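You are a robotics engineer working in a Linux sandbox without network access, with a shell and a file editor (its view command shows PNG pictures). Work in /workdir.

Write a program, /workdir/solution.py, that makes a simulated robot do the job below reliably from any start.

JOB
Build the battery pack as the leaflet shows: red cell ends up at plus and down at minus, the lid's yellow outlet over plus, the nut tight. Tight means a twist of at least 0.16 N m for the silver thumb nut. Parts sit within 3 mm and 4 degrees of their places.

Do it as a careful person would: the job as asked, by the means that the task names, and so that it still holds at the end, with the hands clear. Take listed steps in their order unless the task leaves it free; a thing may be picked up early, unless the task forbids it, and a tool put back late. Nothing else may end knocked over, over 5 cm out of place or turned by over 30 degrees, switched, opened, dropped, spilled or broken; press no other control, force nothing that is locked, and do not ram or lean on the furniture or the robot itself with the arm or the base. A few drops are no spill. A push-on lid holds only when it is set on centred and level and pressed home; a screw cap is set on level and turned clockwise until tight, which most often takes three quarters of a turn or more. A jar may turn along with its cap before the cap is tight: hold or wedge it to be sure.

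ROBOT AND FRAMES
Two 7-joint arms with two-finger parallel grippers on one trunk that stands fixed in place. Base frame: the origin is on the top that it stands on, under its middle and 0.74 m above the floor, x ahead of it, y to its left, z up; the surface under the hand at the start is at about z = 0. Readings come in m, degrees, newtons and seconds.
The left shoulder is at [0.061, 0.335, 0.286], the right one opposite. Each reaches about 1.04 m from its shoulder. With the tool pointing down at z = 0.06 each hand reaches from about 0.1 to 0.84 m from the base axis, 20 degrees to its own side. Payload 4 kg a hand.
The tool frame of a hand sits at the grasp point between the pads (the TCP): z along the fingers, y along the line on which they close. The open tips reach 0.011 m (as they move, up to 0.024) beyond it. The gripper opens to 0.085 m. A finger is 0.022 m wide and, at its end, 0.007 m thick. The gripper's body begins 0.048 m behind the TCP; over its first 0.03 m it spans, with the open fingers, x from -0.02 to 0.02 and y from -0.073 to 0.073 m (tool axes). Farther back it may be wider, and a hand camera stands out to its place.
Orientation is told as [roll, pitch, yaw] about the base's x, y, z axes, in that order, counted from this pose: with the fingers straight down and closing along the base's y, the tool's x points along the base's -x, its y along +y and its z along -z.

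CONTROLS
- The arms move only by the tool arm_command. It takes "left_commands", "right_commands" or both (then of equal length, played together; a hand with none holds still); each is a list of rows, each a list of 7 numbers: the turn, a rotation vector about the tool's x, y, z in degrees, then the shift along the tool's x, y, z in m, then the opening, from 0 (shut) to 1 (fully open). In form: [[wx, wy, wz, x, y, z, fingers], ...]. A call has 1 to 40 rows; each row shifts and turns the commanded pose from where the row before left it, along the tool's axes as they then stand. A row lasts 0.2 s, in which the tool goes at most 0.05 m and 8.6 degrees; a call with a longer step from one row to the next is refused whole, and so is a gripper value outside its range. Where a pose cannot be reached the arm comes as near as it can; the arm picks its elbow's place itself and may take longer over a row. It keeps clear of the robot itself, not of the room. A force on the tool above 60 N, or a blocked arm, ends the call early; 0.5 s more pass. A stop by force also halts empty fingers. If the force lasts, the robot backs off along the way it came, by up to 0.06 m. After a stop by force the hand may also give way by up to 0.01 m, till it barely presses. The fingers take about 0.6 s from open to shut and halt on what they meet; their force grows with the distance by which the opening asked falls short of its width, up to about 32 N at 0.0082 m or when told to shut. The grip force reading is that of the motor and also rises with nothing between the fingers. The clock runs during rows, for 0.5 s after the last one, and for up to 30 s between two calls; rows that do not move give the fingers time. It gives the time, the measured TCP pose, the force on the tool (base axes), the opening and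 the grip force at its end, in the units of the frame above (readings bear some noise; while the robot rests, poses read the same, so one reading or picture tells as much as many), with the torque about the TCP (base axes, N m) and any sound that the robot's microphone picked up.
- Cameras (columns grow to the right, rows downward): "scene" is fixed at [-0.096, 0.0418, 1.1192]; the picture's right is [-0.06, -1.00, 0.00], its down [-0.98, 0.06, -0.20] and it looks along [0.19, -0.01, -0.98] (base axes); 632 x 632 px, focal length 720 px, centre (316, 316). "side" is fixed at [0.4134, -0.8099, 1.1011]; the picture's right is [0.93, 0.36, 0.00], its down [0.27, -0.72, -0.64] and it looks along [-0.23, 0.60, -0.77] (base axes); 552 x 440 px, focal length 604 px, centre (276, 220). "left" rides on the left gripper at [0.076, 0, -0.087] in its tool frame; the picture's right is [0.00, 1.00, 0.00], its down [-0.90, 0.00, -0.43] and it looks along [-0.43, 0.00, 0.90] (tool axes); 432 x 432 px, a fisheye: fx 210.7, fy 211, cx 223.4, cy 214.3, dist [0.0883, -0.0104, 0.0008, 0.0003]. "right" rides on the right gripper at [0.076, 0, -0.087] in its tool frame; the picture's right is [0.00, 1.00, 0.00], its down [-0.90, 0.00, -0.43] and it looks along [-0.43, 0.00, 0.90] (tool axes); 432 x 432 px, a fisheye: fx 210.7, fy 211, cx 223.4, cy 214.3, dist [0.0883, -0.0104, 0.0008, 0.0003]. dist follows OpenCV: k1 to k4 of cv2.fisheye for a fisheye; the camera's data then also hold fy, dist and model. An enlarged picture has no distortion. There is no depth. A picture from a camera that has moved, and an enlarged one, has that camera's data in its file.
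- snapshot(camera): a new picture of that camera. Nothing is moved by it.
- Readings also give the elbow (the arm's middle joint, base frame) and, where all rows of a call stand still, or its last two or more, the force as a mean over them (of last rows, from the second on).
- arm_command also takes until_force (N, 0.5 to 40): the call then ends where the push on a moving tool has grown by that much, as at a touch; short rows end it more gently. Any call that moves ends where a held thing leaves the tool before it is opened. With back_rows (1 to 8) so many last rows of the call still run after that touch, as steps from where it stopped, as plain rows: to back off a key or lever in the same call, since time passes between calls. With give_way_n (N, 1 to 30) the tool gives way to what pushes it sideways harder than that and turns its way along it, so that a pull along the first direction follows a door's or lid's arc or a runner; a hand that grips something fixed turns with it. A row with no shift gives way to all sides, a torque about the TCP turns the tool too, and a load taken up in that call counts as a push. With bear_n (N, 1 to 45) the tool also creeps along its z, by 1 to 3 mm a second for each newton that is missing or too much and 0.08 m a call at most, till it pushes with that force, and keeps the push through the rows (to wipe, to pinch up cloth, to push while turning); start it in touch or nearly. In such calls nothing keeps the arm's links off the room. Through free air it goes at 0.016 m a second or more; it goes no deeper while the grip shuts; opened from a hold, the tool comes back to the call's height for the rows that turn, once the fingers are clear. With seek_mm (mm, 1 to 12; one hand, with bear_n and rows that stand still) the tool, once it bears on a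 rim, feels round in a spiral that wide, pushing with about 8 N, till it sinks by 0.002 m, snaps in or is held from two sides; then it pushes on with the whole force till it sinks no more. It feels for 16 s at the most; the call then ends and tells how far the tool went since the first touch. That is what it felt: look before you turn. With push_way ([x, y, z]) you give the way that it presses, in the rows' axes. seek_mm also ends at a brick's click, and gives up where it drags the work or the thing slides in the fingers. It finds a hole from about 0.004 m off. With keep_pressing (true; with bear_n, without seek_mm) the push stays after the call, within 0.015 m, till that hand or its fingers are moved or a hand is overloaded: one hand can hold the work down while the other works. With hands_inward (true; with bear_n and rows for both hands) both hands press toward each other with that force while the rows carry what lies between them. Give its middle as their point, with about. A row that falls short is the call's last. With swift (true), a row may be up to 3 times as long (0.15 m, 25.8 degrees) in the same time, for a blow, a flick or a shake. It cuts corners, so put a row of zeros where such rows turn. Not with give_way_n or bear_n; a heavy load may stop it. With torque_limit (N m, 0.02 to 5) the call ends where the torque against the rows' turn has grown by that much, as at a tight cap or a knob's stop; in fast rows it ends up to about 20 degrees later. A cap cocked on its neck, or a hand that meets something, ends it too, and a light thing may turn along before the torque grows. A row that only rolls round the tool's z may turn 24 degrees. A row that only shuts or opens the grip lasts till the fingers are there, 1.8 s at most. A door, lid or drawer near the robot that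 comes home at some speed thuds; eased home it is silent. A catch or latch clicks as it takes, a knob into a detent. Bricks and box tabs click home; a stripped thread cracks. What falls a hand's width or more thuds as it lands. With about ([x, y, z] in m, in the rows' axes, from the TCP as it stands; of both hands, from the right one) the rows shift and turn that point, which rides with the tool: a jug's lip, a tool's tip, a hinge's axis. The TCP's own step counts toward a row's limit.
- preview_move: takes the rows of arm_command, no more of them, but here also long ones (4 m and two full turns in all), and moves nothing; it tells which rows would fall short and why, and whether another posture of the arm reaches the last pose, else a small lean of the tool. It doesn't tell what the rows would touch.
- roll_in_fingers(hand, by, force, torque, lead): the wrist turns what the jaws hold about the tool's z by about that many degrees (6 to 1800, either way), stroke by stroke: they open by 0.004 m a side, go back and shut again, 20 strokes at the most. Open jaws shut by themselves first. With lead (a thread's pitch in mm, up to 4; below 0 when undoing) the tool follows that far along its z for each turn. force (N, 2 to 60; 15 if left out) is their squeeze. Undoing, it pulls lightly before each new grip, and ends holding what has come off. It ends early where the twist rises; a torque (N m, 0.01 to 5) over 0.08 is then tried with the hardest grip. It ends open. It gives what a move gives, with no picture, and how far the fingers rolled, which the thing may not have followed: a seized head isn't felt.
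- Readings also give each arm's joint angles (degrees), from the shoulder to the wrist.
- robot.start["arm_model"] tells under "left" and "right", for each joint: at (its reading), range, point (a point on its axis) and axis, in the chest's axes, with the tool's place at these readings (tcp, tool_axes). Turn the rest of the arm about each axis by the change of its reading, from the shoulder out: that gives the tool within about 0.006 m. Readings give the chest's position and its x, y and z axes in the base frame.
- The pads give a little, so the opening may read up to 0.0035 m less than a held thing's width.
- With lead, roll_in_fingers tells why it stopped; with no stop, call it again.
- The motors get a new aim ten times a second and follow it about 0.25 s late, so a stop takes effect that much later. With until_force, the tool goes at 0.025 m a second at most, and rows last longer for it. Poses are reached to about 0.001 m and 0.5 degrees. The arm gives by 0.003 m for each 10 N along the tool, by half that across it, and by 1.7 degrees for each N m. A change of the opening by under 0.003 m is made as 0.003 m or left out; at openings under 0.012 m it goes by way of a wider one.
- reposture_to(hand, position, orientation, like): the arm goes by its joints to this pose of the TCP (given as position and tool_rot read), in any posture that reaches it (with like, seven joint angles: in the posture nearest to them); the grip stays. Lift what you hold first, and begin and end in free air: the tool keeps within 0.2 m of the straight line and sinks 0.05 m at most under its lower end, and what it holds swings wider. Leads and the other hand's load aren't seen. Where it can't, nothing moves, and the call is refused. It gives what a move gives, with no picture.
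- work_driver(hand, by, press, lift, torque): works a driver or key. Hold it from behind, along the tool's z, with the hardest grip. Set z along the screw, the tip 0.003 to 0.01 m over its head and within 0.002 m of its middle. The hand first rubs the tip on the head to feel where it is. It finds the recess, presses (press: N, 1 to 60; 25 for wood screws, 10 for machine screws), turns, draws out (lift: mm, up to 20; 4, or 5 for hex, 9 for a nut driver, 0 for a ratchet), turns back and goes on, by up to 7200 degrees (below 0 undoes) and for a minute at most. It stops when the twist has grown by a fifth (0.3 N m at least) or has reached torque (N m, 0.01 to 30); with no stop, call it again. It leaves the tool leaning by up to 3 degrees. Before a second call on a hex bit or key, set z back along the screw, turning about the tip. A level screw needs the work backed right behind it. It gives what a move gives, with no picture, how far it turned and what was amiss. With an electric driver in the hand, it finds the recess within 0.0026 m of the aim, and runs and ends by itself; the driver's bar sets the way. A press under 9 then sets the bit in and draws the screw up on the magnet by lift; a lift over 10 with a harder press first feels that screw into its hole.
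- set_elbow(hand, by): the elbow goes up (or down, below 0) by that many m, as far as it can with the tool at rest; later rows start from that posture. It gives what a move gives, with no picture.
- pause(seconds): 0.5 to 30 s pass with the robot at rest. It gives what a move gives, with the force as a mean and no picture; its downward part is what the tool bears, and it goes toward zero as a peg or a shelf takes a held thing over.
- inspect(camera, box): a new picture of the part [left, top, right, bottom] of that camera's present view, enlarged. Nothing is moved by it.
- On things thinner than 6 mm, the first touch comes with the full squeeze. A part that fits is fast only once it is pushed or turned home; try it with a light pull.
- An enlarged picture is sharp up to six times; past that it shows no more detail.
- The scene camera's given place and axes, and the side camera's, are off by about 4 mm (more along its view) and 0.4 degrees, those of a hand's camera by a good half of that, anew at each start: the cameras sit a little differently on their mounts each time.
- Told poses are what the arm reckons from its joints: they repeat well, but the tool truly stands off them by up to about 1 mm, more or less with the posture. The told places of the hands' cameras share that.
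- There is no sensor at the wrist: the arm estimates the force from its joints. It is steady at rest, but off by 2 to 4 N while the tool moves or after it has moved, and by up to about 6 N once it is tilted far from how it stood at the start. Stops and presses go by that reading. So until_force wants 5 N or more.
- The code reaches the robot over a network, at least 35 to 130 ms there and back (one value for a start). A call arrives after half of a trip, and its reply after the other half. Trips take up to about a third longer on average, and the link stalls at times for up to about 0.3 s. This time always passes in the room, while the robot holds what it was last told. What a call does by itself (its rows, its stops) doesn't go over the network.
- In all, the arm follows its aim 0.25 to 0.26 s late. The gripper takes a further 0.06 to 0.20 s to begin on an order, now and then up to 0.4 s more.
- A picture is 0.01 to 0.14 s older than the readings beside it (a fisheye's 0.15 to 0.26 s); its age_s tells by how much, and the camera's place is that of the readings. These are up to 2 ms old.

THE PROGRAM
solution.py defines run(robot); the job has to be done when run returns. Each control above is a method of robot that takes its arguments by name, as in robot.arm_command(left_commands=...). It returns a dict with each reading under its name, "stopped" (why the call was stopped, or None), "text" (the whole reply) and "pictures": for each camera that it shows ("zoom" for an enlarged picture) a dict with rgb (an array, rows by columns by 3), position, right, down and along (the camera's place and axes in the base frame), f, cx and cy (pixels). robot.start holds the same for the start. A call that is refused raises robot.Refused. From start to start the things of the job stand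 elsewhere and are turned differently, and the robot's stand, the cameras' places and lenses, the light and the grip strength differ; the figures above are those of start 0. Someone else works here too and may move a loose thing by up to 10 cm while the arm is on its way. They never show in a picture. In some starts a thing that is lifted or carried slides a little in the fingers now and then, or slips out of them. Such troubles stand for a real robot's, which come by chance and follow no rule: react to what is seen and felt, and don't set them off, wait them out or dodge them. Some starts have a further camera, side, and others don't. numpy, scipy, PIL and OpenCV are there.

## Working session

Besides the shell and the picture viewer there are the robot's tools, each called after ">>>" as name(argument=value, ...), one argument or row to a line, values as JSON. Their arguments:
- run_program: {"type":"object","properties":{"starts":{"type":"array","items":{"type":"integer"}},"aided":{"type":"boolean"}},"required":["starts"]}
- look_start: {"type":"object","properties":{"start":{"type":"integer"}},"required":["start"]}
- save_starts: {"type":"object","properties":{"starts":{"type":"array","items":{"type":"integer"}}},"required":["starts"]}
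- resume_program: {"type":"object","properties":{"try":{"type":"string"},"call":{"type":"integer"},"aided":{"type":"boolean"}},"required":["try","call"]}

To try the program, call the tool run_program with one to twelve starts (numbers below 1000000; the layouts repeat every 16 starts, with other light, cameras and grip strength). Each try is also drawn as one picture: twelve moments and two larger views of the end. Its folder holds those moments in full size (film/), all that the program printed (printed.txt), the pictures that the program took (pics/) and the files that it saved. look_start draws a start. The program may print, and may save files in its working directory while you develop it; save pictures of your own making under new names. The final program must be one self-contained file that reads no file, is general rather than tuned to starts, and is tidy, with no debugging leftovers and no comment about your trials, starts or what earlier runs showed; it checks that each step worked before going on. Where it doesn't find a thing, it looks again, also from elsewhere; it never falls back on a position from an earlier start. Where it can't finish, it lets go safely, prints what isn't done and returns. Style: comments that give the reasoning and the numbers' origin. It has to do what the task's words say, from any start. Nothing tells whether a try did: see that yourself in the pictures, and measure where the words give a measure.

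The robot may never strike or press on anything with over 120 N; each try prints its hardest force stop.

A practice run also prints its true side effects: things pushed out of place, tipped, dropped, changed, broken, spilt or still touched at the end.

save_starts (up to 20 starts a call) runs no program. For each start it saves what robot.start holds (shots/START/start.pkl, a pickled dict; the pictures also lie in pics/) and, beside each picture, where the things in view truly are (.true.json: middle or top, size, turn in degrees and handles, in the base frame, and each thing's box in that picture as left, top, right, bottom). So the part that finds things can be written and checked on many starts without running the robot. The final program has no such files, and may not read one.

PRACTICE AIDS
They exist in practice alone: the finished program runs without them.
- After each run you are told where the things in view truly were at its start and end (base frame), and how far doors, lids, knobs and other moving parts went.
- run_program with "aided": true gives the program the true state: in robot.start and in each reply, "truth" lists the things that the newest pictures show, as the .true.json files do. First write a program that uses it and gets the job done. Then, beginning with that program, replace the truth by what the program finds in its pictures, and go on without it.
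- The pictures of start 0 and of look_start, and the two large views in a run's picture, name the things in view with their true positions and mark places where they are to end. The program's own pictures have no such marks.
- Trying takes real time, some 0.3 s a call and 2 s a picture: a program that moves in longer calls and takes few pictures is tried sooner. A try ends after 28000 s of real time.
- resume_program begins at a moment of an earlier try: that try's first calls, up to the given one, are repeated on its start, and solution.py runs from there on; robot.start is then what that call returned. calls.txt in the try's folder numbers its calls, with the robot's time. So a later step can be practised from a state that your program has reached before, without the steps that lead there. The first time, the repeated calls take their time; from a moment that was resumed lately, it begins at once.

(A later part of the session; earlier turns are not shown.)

```bash
cd /workdir; grep -E "turn_nut|nut h" runs/024_start{23,28,31}/log.txt | cut -c6-220; echo; grep -n -A200 "filled \[0, 1, 2, 3, 4\]" runs/024_start26/log.txt | cut -c1-220 | head -120
```

```text
024_start23/log.txt:[380.4 c222 r158]  seat v42 nut h=5.6 m0.94 | true [0.299, 0.02, 0.099] tilt 0 yaw -85.0
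024_start23/log.txt:[382.8 c225 r159]  seat v43 nut h=5.4 m0.93 | true [0.299, 0.02, 0.099] tilt 0 yaw -85.0
024_start23/log.txt:[464.1 c231 r206]  turn_nut h5.4 by 1260 torque 0.20 -> False 1000.0 6 [(-6.0, 0.097, 0)] [0.2991, 0.0202, 0.1149] [8.1, 49.2, -72.0, 112.1, 54.5, 61.7, 168.3]
024_start23/log.txt:[488.8 c238 r213]  seat v44 nut h=3.0 m0.82 | true [0.299, 0.02, 0.097] tilt 0 yaw -6.0
024_start23/log.txt:[491.3 c241 r214]  seat v45 nut h=2.5 m0.82 | true [0.299, 0.02, 0.097] tilt 0 yaw -6.0
024_start23/log.txt:[569.9 c247 r289]  turn_nut h2.5 by 1260 torque 0.20 -> False 1000.0 6 [(74.0, 0.094, 0)] [0.2983, 0.0206, 0.1131] [8.5, 49.9, -72.2, 111.9, 55.0, 62.7, 167.7]
024_start23/log.txt:[594.6 c254 r296]  seat v46 nut h=-0.6 m0.78 | true [0.299, 0.02, 0.094] tilt 0 yaw 74.0
024_start23/log.txt:[597.2 c257 r297]  seat v47 nut h=-0.5 m0.75 | true [0.299, 0.02, 0.094] tilt 0 yaw 74.0
024_start23/log.txt:[623.0 c263 r310]  turn_nut h0.0 by 1260 torque 0.20 -> True 48.0 2 [(27.0, 0.094, 0)] [0.299, 0.02, 0.1129] [52.0, 26.7, -0.1, 112.9, -0.1, 40.7, -63.3]
024_start23/log.txt:[628.6 c268 r312]  seat v48 nut h=-0.3 m0.61 | true [0.299, 0.02, 0.094] tilt 0 yaw 27.0
024_start23/log.txt:[647.6 c274 r323]  turn_nut h0.0 by 60 torque 0.30 -> True 17.0 2 [(4.0, 0.094, 0)] [0.2992, 0.0202, 0.1133] [47.3, 26.8, -6.7, 113.0, 4.7, 40.4, -43.3]
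024_start23/log.txt:[663.3 c278 r333]  turn_nut h0.0 by 60 torque 0.30 -> True 2.0 2 [(-3.0, 0.094, 0)] [0.2993, 0.0203, 0.113] [45.7, 27.0, -8.7, 113.0, 6.1, 40.4, -37.2]
024_start23/log.txt:[678.8 c282 r341]  turn_nut h0.0 by 60 torque 0.30 -> True 2.0 2 [(-8.0, 0.094, 0)] [0.2995, 0.0203, 0.1141] [44.8, 27.0, -10.0, 112.9, 7.0, 40.6, -33.1]
024_start23/log.txt:[693.9 c286 r350]  turn_nut h0.0 by 60 torque 0.20 -> True 1.0 2 [(-9.0, 0.094, 0)] [0.2996, 0.0202, 0.1139] [44.5, 27.0, -10.3, 113.0, 7.2, 40.4, -32.0]
024_start23/log.txt:[699.9 c291 r352]  seat v49 nut h=-0.4 m0.64 | true [0.299, 0.02, 0.094] tilt 0 yaw -9.0
024_start28/log.txt:[518.0 c300 r232]  seat v56 nut h=5.6 m0.87 | true [0.299, 0.02, 0.099] tilt 0 yaw -120.0
024_start28/log.txt:[520.4 c303 r233]  seat v57 nut h=5.7 m0.83 | true [0.299, 0.02, 0.099] tilt 0 yaw -120.0
024_start28/log.txt:[603.7 c309 r281]  turn_nut h5.7 by 1260 torque 0.20 -> False 1000.0 6 [(-39.0, 0.097, 0)] [0.2988, 0.02, 0.1167] [96.0, 42.8, 64.3, 108.3, -45.6, 59.5, -175.0]
024_start28/log.txt:[626.8 c315 r288]  seat v58 nut h=2.5 m0.88 | true [0.299, 0.02, 0.097] tilt 0 yaw -39.0
024_start28/log.txt:[629.2 c318 r289]  seat v59 nut h=2.3 m0.88 | true [0.299, 0.02, 0.097] tilt 0 yaw -39.0
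024_start28/log.txt:[708.5 c324 r359]  turn_nut h2.3 by 1260 torque 0.20 -> False 1000.0 6 [(40.0, 0.094, 0)] [0.2988, 0.0196, 0.1136] [96.5, 43.3, 65.0, 109.1, -46.8, 59.0, -174.8]
024_start28/log.txt:[734.6 c332 r366]  seat v60 nut h=0.2 m0.80 | true [0.299, 0.02, 0.094] tilt 0 yaw 40.0
024_start28/log.txt:[737.0 c335 r367]  seat v61 nut h=0.0 m0.82 | true [0.299, 0.02, 0.094] tilt 0 yaw 40.0
024_start28/log.txt:[762.7 c341 r381]  turn_nut h0.0 by 1260 torque 0.20 -> True 37.0 2 [(-8.0, 0.094, 0)] [0.2994, 0.0199, 0.1136] [51.0, 29.9, -6.3, 106.8, 4.5, 43.4, 67.7]
024_start28/log.txt:[768.1 c346 r383]  seat v62 nut h=-0.5 m0.74 | true [0.299, 0.02, 0.094] tilt 0 yaw -8.0
024_start28/log.txt:[787.6 c352 r392]  turn_nut h0.0 by 60 torque 0.30 -> True 2.0 2 [(-31.0, 0.094, 0)] [0.299, 0.0202, 0.1134] [58.6, 29.5, 4.6, 107.1, -3.5, 43.4, 44.5]
024_start28/log.txt:[803.1 c356 r402]  turn_nut h0.0 by 60 torque 0.30 -> True 2.0 2 [(-42.0, 0.094, 0)] [0.2989, 0.02, 0.1134] [59.2, 29.6, 5.6, 107.1, -4.4, 43.6, 39.2]
024_start28/log.txt:[818.5 c360 r410]  turn_nut h0.0 by 60 torque 0.30 -> True 2.0 2 [(-47.0, 0.094, 0)] [0.2989, 0.02, 0.1137] [59.9, 29.6, 6.3, 107.1, -4.5, 43.7, 34.9]
024_start28/log.txt:[833.9 c364 r419]  turn_nut h0.0 by 60 torque 0.20 -> True 2.0 2 [(-50.0, 0.094, 0)] [0.2992, 0.0207, 0.1138] [60.2, 29.7, 6.5, 106.9, -4.6, 43.8, 31.7]
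024_start28/log.txt:[839.7 c369 r421]  seat v63 nut h=-0.8 m0.64 | true [0.299, 0.02, 0.094] tilt 0 yaw -50.0
024_start31/log.txt:[425.6 c249 r190]  seat v46 nut h=5.9 m0.72 | true [0.299, 0.02, 0.099] tilt 0 yaw -107.0
024_start31/log.txt:[427.8 c252 r191]  seat v47 nut h=5.8 m0.73 | true [0.299, 0.02, 0.099] tilt 0 yaw -107.0
024_start31/log.txt:[510.4 c258 r244]  turn_nut h5.8 by 1260 torque 0.20 -> False 1000.0 6 [(-28.0, 0.097, 0)] [0.2997, 0.0205, 0.118] [96.9, 43.0, 65.5, 108.7, -46.2, 59.3, -175.3]
024_start31/log.txt:[533.1 c264 r250]  seat v48 nut h=2.8 m0.94 | true [0.299, 0.02, 0.097] tilt 0 yaw -28.0
024_start31/log.txt:[535.4 c267 r251]  seat v49 nut h=2.5 m0.94 | true [0.299, 0.02, 0.097] tilt 0 yaw -28.0
024_start31/log.txt:[614.4 c273 r326]  turn_nut h2.5 by 1260 torque 0.20 -> False 1000.0 6 [(53.0, 0.094, 0)] [0.2996, 0.0203, 0.1126] [95.7, 42.7, 63.4, 108.9, -45.8, 58.1, -175.0]
024_start31/log.txt:[637.1 c279 r332]  seat v50 nut h=0.6 m0.86 | true [0.299, 0.02, 0.094] tilt 0 yaw 53.0
024_start31/log.txt:[639.4 c282 r333]  seat v51 nut h=0.6 m0.86 | true [0.299, 0.02, 0.094] tilt 0 yaw 53.0
024_start31/log.txt:[664.8 c288 r347]  turn_nut h0.6 by 1260 torque 0.20 -> True 37.0 2 [(4.0, 0.094, 0)] [0.2992, 0.0207, 0.1138] [50.6, 30.1, -6.8, 106.5, 4.8, 43.8, 67.0]
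024_start31/log.txt:[670.4 c293 r349]  seat v52 nut h=0.1 m0.88 | true [0.299, 0.02, 0.094] tilt 0 yaw 4.0
024_start31/log.txt:[689.3 c299 r358]  turn_nut h0.0 by 60 torque 0.30 -> True 11.0 2 [(-11.0, 0.094, 0)] [0.2987, 0.0212, 0.1134] [59.7, 29.6, 5.7, 107.1, -4.0, 43.5, 41.2]
024_start31/log.txt:[704.7 c303 r368]  turn_nut h0.0 by 60 torque 0.30 -> True 2.0 2 [(-17.0, 0.094, 0)] [0.2985, 0.0213, 0.1134] [60.5, 29.6, 6.9, 107.2, -5.0, 43.4, 35.1]
024_start31/log.txt:[720.0 c307 r376]  turn_nut h0.0 by 60 torque 0.30 -> True 2.0 2 [(-24.0, 0.094, 0)] [0.2991, 0.0207, 0.1128] [61.1, 29.6, 7.9, 107.4, -5.7, 43.2, 29.3]
024_start31/log.txt:[735.3 c311 r386]  turn_nut h0.0 by 60 torque 0.20 -> True 2.0 2 [(-28.0, 0.094, 0)] [0.2986, 0.021, 0.1134] [61.5, 29.5, 8.2, 107.4, -5.8, 43.2, 26.2]
024_start31/log.txt:[740.8 c316 r387]  seat v53 nut h=0.1 m0.84 | true [0.299, 0.02, 0.094] tilt 0 yaw -28.0

54:[299.6 c167 r136] STEP filled [0, 1, 2, 3, 4] loose l0.80(360,-23,7) n0.69(122,102,10)
55-[312.8 c172 r141]  note v35 l0.61(353,-29,7) complete
56-[312.8 c172 r141]  refined v35 lid m0.61 [354.  -29.8   7.1] up[0. 0. 1.] b-166.8 | true [0.352, -0.03, 0.011] tilt 0 yaw 14.0
57-[312.8 c174 r141] PLAN left lid left=0 pick yaw -167 lean 0 tw 64 z 25.2 -> [250.5 -29.3  79. ] yaw 90 lean 0 tw -28
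58-[330.8 c184 r147]  picked w 0.0281 N 35.1 q [ 49.7  32.   -1.1  97.4   0.6  50.6 -64.1]
59-[330.8 c185 r148]   stop: stopped (left hand): the held thing left the tool; [0.2951, -0.5683, 0.3558] F [1.5, 0.7, -0.9] T [-0.08, 0.25, 0.14] w 0.0853
60-[330.8 c185 r148]   posture left [ 52.  30.  -1. 101.   0.  49. -30.] want [ 55.  27.   0. 106.  -0.  47.  35.]
61-[333.8 c185 r148] SETBACK the lid slipped out of the fingers
62-[343.0 c192 r151]  seat v37 lid h=None m0.01 | true [0.352, -0.004, 0.008] tilt 175 yaw -60.0
63-[350.2 c195 r155]  note v38 l0.73(359,2,11) complete
64:[350.2 c195 r155] STEP filled [0, 1, 2, 3, 4] loose n0.69(122,102,10) l0.73(359,2,11)
65-[359.2 c198 r159]  note v39 l0.55(354,-3,11) complete
66-[359.2 c198 r159]  refined v39 lid m0.55 [354.4  -3.9  11.5] up[ 0.08  0.   -1.  ] b119.9 | true [0.352, -0.004, 0.008] tilt 175 yaw -60.0
67-[359.2 c200 r160]   preview: left hand would fall short: row 1 (row 1: the arm would meet the other arm; short by 0.094 m and 31.0 degrees; another posture of the arm reaches the last pose)
68-[359.2 c200 r160] PLAN left lid left=2 pick yaw 120 lean 35 tw 1 z 27.2 -> [ 109.5 -129.6   56.5] yaw 30 lean 50 tw -31
69-[383.8 c211 r166]  picked w 0.0284 N 35.7 q [ 49.3  20.7   9.3 133.6  60.4 -15.7 -45.2]
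70-[391.6 c215 r170]   no way left [361.3 -15.4 343.1] -> [ 75.7 -91.8 151.7] [109.  52.   0.  76.  30.  94.  31.]
71-[395.0 c217 r172]   no way left [361.6 -15.5 400.2] -> [114.  -91.8 151.7] [105.  51.   0.  79.  33.  91.  33.]
72-[395.0 c217 r172]   no way left [361.6 -15.5 400.2] -> [ 141.  -118.9  151.7] [102.  53.   0.  74.  35.  92.  36.]
73-[395.0 c217 r172]   no way left [361.6 -15.5 400.2] -> [ 141.  -157.2  331.7] [101.  48.   0.  49.  40. 115.  55.]
74-[395.0 c217 r172] ADAPTED left lid left=1 pick yaw 120 lean 35 tw 1 z 27.2 -> [ 109.5 -129.6   56.5] yaw 150 lean 50 tw 28
75-[395.0 c217 r172]   no way left [361.6 -15.5 400.2] -> [ 124.1 -138.   151.7] [ 65.  62.   0.  54. -28. 107. -33.]
76-[395.0 c217 r172] SETBACK the left arm found no way to its goal
77-[427.2 c227 r184]  seat v41 lid h=None m0.01 | true [0.351, -0.003, 0.008] tilt 175 yaw -58.0
78-[434.4 c230 r188]  note v42 l0.73(359,3,11) complete
79:[434.4 c230 r188] STEP filled [0, 1, 2, 3, 4] loose n0.69(122,102,10) l0.73(359,3,11)
80-[443.7 c233 r192]  note v43 l0.54(353,-3,11) complete
81-[443.7 c233 r192]  refined v43 lid m0.54 [353.7  -3.7  11.6] up[ 0.08  0.   -1.  ] b121.5 | true [0.351, -0.003, 0.008] tilt 175 yaw -58.0
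82-[443.7 c235 r192] PLAN left lid left=2 pick yaw 122 lean 35 tw 1 z 27.2 -> [  89.5 -149.6   56.5] yaw 0 lean 50 tw -32
83-[467.7 c246 r198]  picked w 0.0284 N 36.1 q [ 50.7  20.6  10.  134.2  55.5 -15.5 -42.3]
84-[475.9 c250 r202]   no way left [360.8 -15.1 342.7] -> [  54.1 -103.4  407. ] [119.  27.   0.  73.  44. 105.  63.]
85-[479.3 c252 r203]   no way left [361.  -15.4 399.8] -> [  92.4 -103.4  407. ] [115.  25.   0.  77.  45. 101.  65.]
86-[479.3 c252 r203]   no way left [361.  -15.4 399.8] -> [  27.1 -130.4  152. ] [120.  48.   0.  86.  43.  81.  39.]
87-[479.3 c252 r203]   no way left [361.  -15.4 399.8] -> [ 119.5 -130.4  152. ] [111.  44.   0.  95.  49.  72.  40.]
88-[479.3 c252 r203] ADAPTED left lid left=1 pick yaw 122 lean 35 tw 1 z 27.2 -> [ 109.5 -129.6   56.5] yaw 150 lean 50 tw 28
89-[479.3 c252 r203]   no way left [361.  -15.4 399.8] -> [ 123.5 -137.7  152. ] [ 65.  61.   0.  54. -28. 107. -33.]
90-[479.3 c252 r203] SETBACK the left arm found no way to its goal
91-[511.3 c262 r217]  seat v45 lid h=None m0.01 | true [0.353, -0.002, 0.008] tilt 175 yaw -58.0
92-[518.5 c265 r222]  note v46 l0.73(360,4,11) complete
93:[518.5 c265 r222] STEP filled [0, 1, 2, 3, 4] loose n0.69(122,102,10) l0.73(360,4,11)
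94-[527.8 c268 r226]  note v47 l0.54(354,-1,11) complete
95-[527.8 c268 r226]  refined v47 lid m0.54 [354.7  -1.4  11.5] up[ 0.08  0.   -1.  ] b121.9 | true [0.353, -0.002, 0.008] tilt 175 yaw -58.0
96-[527.8 c270 r227] PLAN left lid left=2 pick yaw 122 lean 45 tw -5 z 26.1 -> [ 309.5 -209.6   56.5] yaw 150 lean 50 tw -21
97-[540.1 c276 r230]   no way left [360.7   4.9 330. ] -> [348.3   8.9 131.3] [ 52.  62.   0.  54.   5. 109.   6.]
98-[540.1 c276 r230] SETBACK the left arm found no way to its goal
99-[548.9 c282 r233]  seat v48 lid h=None m0.00 | true [0.353, -0.002, 0.008] tilt 175 yaw -58.0
100-[556.0 c285 r238]  note v49 l0.74(360,4,11) complete
101:[556.0 c285 r238] STEP filled [0, 1, 2, 3, 4] loose n0.69(122,102,10) l0.74(360,4,11)
102-[565.7 c288 r242]  note v50 l0.55(354,-1,11) complete
103-[565.7 c288 r243]  refined v50 lid m0.55 [354.9  -1.5  11.5] up[ 0.08  0.   -1.  ] b121.9 | true [0.353, -0.002, 0.008] tilt 175 yaw -58.0
104-[565.7 c290 r243] PLAN left lid left=2 pick yaw 122 lean 35 tw 0 z 27.2 -> [ 109.5 -169.6   56.5] yaw 0 lean 50 tw -35
105-[587.6 c301 r250]   stop: row 9 (left hand): the held thing left the tool; t [0.3622, -0.0127, 0.1426] F [0.4, 0.3, -0.5] T [0.0, 0.28, 0.07] w 0.0
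106-[589.7 c301 r250] SETBACK the lid slipped out of the fingers
107-[601.2 c308 r254]  seat v52 lid h=None m0.01 | true [0.423, -0.036, 0.008] tilt 175 yaw -89.0
108-[608.4 c311 r259]  note v53 l0.68(431,-30,11) complete
109:[608.4 c311 r259] STEP filled [0, 1, 2, 3, 4] loose n0.69(122,102,10) l0.68(431,-30,11)
110-[618.1 c314 r263]  note v54 l0.61(424,-36,11) complete
111-[618.1 c314 r263]  refined v54 lid m0.61 [424.  -36.3  11.5] up[ 0.08  0.   -1.  ] b-86.5 | true [0.423, -0.036, 0.008] tilt 175 yaw -89.0
112-[636.5 c321 r269]  note v55 l0.63(424,-35,11) complete
113-[636.5 c321 r269]  refined v55 lid m0.63 [424.8 -34.9  11.5] up[ 0.08  0.   -1.  ] b91.1 | true [0.423, -0.036, 0.008] tilt 175 yaw -89.0
114-[636.5 c321 r269] SETBACK no lid can be taken
115-[642.6 c325 r271]  seat v56 lid h=None m0.00 | true [0.423, -0.036, 0.008] tilt 175 yaw -89.0
116-[650.6 c328 r278]  note v57 l0.68(431,-29,11) complete
117:[650.6 c328 r278] STEP filled [0, 1, 2, 3, 4] loose n0.69(122,102,10) l0.68(431,-29,11)
118-[660.5 c331 r283]  note v58 l0.62(425,-35,11) complete
119-[660.5 c331 r283]  refined v58 lid m0.62 [425.9 -36.2  11.5] up[ 0.08  0.   -1.  ] b-88.9 | true [0.423, -0.036, 0.008] tilt 175 yaw -89.0
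120-[678.9 c338 r291]  note v59 l0.64(424,-35,11) complete
121-[678.9 c338 r291]  refined v59 lid m0.64 [424.9 -35.3  11.5] up[ 0.08  0.   -1.  ] b91.1 | true [0.423, -0.036, 0.008] tilt 175 yaw -89.0
122-[678.9 c338 r291] SETBACK no lid can be taken
123-[684.8 c342 r293]  seat v60 lid h=None m0.00 | true [0.423, -0.036, 0.008] tilt 175 yaw -89.0
124-[692.7 c345 r299]  note v61 l0.68(431,-30,11) complete
125:[692.7 c345 r299] STEP filled [0, 1, 2, 3, 4] loose n0.69(122,102,10) l0.68(431,-30,11)
126-[702.4 c348 r303]  note v62 l0.62(425,-36,11) complete
127-[702.4 c348 r303]  refined v62 lid m0.62 [424.9 -36.4  11.5] up[ 0.08  0.   -1.  ] b-87.5 | true [0.423, -0.036, 0.008] tilt 175 yaw -89.0
128-[721.0 c355 r309]  note v63 l0.64(424,-35,11) complete
129-[721.0 c355 r309]  refined v63 lid m0.64 [424.8 -35.1  11.5] up[ 0.08  0.   -1.  ] b91.1 | true [0.423, -0.036, 0.008] tilt 175 yaw -89.0
130-[721.0 c355 r309] SETBACK no lid can be taken
131-[727.2 c359 r311]  seat v64 lid h=None m0.01 | true [0.423, -0.036, 0.008] tilt 175 yaw -89.0
132-[735.2 c362 r317]  note v65 l0.67(431,-30,11) complete
133:[735.2 c362 r317] STEP filled [0, 1, 2, 3, 4] loose n0.69(122,102,10) l0.67(431,-30,11)
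134-[745.4 c365 r321]  note v66 l0.63(424,-35,11) complete
135-[745.4 c365 r321]  refined v66 lid m0.63 [424.2 -36.4  11.5] up[ 0.08  0.   -1.  ] b-86.4 | true [0.423, -0.036, 0.008] tilt 175 yaw -89.0
136-[763.8 c372 r328]  note v67 l0.63(424,-35,11) complete
137-[763.8 c372 r328]  refined v67 lid m0.63 [424.8 -35.   11.5] up[ 0.08  0.   -1.  ] b91.1 | true [0.423, -0.036, 0.008] tilt 175 yaw -89.0
138-[763.8 c372 r328] SETBACK no lid can be taken
139-[769.9 c376 r330]  seat v68 lid h=None m0.01 | true [0.423, -0.036, 0.008] tilt 175 yaw -89.0
140-[777.9 c379 r335]  note v69 l0.67(431,-29,11) complete
141:[777.9 c379 r335] STEP filled [0, 1, 2, 3, 4] loose n0.69(122,102,10) l0.67(431,-29,11)
142-[787.3 c382 r340]  note v70 l0.62(425,-35,11) complete
143-[787.3 c382 r340]  refined v70 lid m0.62 [426.3 -36.1  11.5] up[ 0.08  0.   -1.  ] b-88.4 | true [0.423, -0.036, 0.008] tilt 175 yaw -89.0
144-[805.8 c389 r346]  note v71 l0.63(424,-36,11) complete
145-[805.8 c389 r346]  refined v71 lid m0.63 [424.5 -35.   11.5] up[ 0.08  0.   -1.  ] b91.1 | true [0.423, -0.036, 0.008] tilt 175 yaw -89.0
146-[805.8 c389 r346] SETBACK no lid can be taken
147-[812.2 c393 r348]  seat v72 lid h=None m0.01 | true [0.423, -0.036, 0.008] tilt 175 yaw -89.0
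148-[820.1 c396 r353]  note v73 l0.68(431,-29,11) complete
149:[820.1 c396 r353] STEP filled [0, 1, 2, 3, 4] loose n0.69(122,102,10) l0.68(431,-29,11)
150-[829.7 c399 r357]  note v74 l0.63(424,-36,11) complete
151-[829.7 c399 r357]  refined v74 lid m0.63 [424.2 -36.3  11.5] up[ 0.08  0.   -1.  ] b-86.4 | true [0.423, -0.036, 0.008] tilt 175 yaw -89.0
152-[847.9 c406 r363]  note v75 l0.63(424,-35,11) complete
153-[847.9 c406 r363]  refined v75 lid m0.63 [424.9 -35.1  11.5] up[ 0.08  0.   -1.  ] b91.1 | true [0.423, -0.036, 0.008] tilt 175 yaw -89.0
154-[847.9 c406 r363] SETBACK no lid can be taken
155-[853.8 c410 r365]  seat v76 lid h=None m0.00 | true [0.423, -0.036, 0.008] tilt 175 yaw -89.0
156-[861.7 c413 r370]  note v77 l0.68(431,-30,11) complete
157:[861.7 c413 r370] STEP filled [0, 1, 2, 3, 4] loose n0.69(122,102,10) l0.68(431,-30,11)
158-[871.1 c416 r374]  note v78 l0.62(424,-36,11) complete
159-[871.1 c416 r374]  refined v78 lid m0.62 [424.  -36.3  11.5] up[ 0.08  0.   -1.  ] b-86.4 | true [0.423, -0.036, 0.008] tilt 175 yaw -89.0
160-[889.4 c423 r380]  note v79 l0.63(424,-35,11) complete
161-[889.4 c423 r380]  refined v79 lid m0.63 [424.8 -34.8  11.5] up[ 0.08  0.   -1.  ] b91.1 | true [0.423, -0.036, 0.008] tilt 175 yaw -89.0
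162-[889.4 c423 r380] SETBACK no lid can be taken
163-[895.3 c427 r382]  seat v80 lid h=None m0.00 | true [0.423, -0.036, 0.008] tilt 175 yaw -89.0
164-[903.2 c430 r387]  note v81 l0.68(431,-29,11) complete
165-[907.0 c431 r388] END
```

```bash
cd /workdir; grep -n -A200 "filled \[0, 1, 2, 3, 4, 5\]" runs/024_start16/log.txt | cut -c1-220 | head -50
```

```text
74:[366.2 c219 r168] STEP filled [0, 1, 2, 3, 4, 5] loose n0.90(41,166,10)
75-[373.6 c221 r171]   no way right [ 297.2 -567.   355.8] -> [ 41.2 166.6 119. ] [93. 37. -0. 91. -0. 52. 27.]
76-[386.1 c226 r175]  note v43 n0.93(44,177,10) complete
77-[386.1 c226 r175]  refined v43 nut m0.93 [ 45.  177.7  10.6] up[0. 0. 1.] b159.7 | true [0.045, 0.177, 0.008] tilt 0 yaw -47.0
78-[386.1 c228 r175] PLAN right nut left=0 pick yaw -35 lean 0 tw 53 z 28.2 -> [198.8  20.4 102.5] yaw -30 lean 0 tw 81
79-[388.4 c229 r176]   no way right [ 41.1 166.4 119. ] -> [ 45.  177.7 130.3] [92. 37. -0. 88. -0. 55. 53.]
80-[388.4 c229 r176] SETBACK the right arm found no way to its goal
81-[395.9 c235 r178]  seat v44 nut h=None m0.04 | true [0.045, 0.177, 0.008] tilt 0 yaw -47.0
82-[403.0 c238 r181]  note v45  complete
83:[403.0 c238 r181] STEP filled [0, 1, 2, 3, 4, 5] loose n0.93(44,177,10)
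84-[403.0 c238 r182]   no way right [ 297.1 -566.9  355.7] -> [ 45.  177.7 119. ] [92. 38. -0. 89. -0. 53. 53.]
85-[403.0 c238 r182]   no way right [ 297.1 -566.9  355.7] -> [ 45.  177.7 119. ] [92. 38. -0. 89. -0. 53. 83.]
86-[403.0 c238 r182]   no way right [ 297.1 -566.9  355.7] -> [ 45.  177.7 119. ] [ 92.  38.  -0.  89.  -0.  53. 113.]
87-[403.0 c238 r182]   no way right [ 297.1 -566.9  355.7] -> [ 45.  177.7 119. ] [ 92.  38.  -0.  89.  -0.  53. -67.]
88-[403.0 c238 r182]   no way right [ 297.1 -566.9  355.7] -> [ 45.  177.7 224. ] [92. 31. -0. 80. -0. 69. 23.]
89-[413.8 c241 r185]  note v46 n0.91(44,177,10) complete
90-[413.8 c241 r185]  refined v46 nut m0.91 [ 45.  177.4  10.5] up[0. 0. 1.] b-124.6 | true [0.045, 0.177, 0.008] tilt 0 yaw -47.0
91-[413.8 c243 r185] PLAN right nut left=0 pick yaw -35 lean 0 tw 53 z 28.2 -> [198.8  20.4 102.5] yaw -30 lean 0 tw 81
92-[416.0 c244 r186]   no way right [ 45.2 177.7 119. ] -> [ 45.  177.4 130.3] [92. 37. -0. 88. -0. 55. 53.]
93-[416.0 c244 r186] SETBACK the right arm found no way to its goal
94-[423.6 c250 r188]  seat v47 nut h=None m0.04 | true [0.045, 0.177, 0.008] tilt 0 yaw -47.0
95-[432.7 c253 r191]  note v48  complete
96:[432.7 c253 r191] STEP filled [0, 1, 2, 3, 4, 5] loose n0.91(45,177,10)
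97-[432.7 c253 r192]   no way right [ 297.1 -567.   355.7] -> [ 45.  177.4 119. ] [92. 38. -0. 89. -0. 53. 68.]
98-[432.7 c253 r192]   no way right [ 297.1 -567.   355.7] -> [ 45.  177.4 119. ] [92. 38. -0. 89. -0. 53. 38.]
99-[432.7 c253 r192]   no way right [ 297.1 -567.   355.7] -> [ 45.  177.4 119. ] [92. 38. -0. 89. -0. 53. 98.]
100-[437.0 c255 r193]   no way right [ 297.3 -566.9  400. ] -> [ 45.  177.4 119. ] [ 92.  38.  -0.  89.  -0.  53. 128.]
101-[437.0 c255 r193]   no way right [ 297.3 -566.9  400. ] -> [ 45.  177.4 119. ] [ 92.  38.  -0.  89.  -0.  53. -82.]
102-[447.0 c258 r195]  note v49 n0.91(44,177,10) complete
103-[447.0 c258 r195]  refined v49 nut m0.91 [ 45.1 177.3  10.5] up[0. 0. 1.] b-109.3 | true [0.045, 0.177, 0.008] tilt 0 yaw -47.0
104-[447.0 c260 r196] PLAN right nut left=0 pick yaw -19 lean 0 tw 69 z 28.2 -> [198.8  20.4 102.5] yaw -30 lean 0 tw 81
105-[449.2 c261 r196]   no way right [ 45.1 177.2 119.2] -> [ 45.1 177.3 130.3] [92. 37. -0. 88. -0. 55. 69.]
106-[449.2 c261 r196] SETBACK the right arm found no way to its goal
107-[469.4 c267 r201]  seat v50 nut h=None m0.04 | true [0.045, 0.177, 0.008] tilt 0 yaw -47.0
108-[477.5 c270 r204]  note v51  complete
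109:[477.5 c270 r204] STEP filled [0, 1, 2, 3, 4, 5] loose n0.91(45,177,10)
110-[477.5 c270 r205]   no way right [ 297.4 -567.   355.8] -> [ 45.1 177.3 119. ] [92. 38. -0. 89. -0. 53. 69.]
111-[477.5 c270 r205]   no way right [ 297.4 -567.   355.8] -> [ 45.1 177.3 119. ] [92. 38. -0. 89. -0. 53. 39.]
112-[477.5 c270 r205]   no way right [ 297.4 -567.   355.8] -> [ 45.1 177.3 119. ] [92. 38. -0. 89. -0. 53. 99.]
113-[482.0 c272 r206]   no way right [ 297.  -567.1  400. ] -> [ 45.1 177.3 119. ] [ 92.  38.  -0.  89.  -0.  53. 129.]
114-[482.0 c272 r206]   no way right [ 297.  -567.1  400. ] -> [ 45.1 177.3 119. ] [ 92.  38.  -0.  89.  -0.  53. -81.]
115-[492.0 c275 r209]  note v52 n0.90(45,177,10) complete
116-[492.0 c275 r209]  refined v52 nut m0.90 [ 45.3 177.6  10.6] up[0. 0. 1.] b-108.7 | true [0.045, 0.177, 0.008] tilt 0 yaw -47.0
117-[492.0 c277 r210] PLAN right nut left=0 pick yaw -34 lean 0 tw 54 z 28.2 -> [198.8  20.4 102.5] yaw -30 lean 0 tw 81
118-[494.1 c278 r210]   no way right [ 45.  177.2 119. ] -> [ 45.3 177.6 130.3] [92. 37. -0. 88. -0. 55. 54.]
119-[494.1 c278 r210] SETBACK the right arm found no way to its goal
120-[514.5 c284 r217]  seat v53 nut h=None m0.05 | true [0.045, 0.177, 0.008] tilt 0 yaw -47.0
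121-[522.6 c287 r220]  note v54  complete
122:[522.6 c287 r220] STEP filled [0, 1, 2, 3, 4, 5] loose n0.90(45,177,10)
123-[522.6 c287 r221]   no way right [ 297.1 -567.1  355.8] -> [ 45.3 177.6 119. ] [ 92.  38.  -0.  89.  -0.  53. -66.]
```

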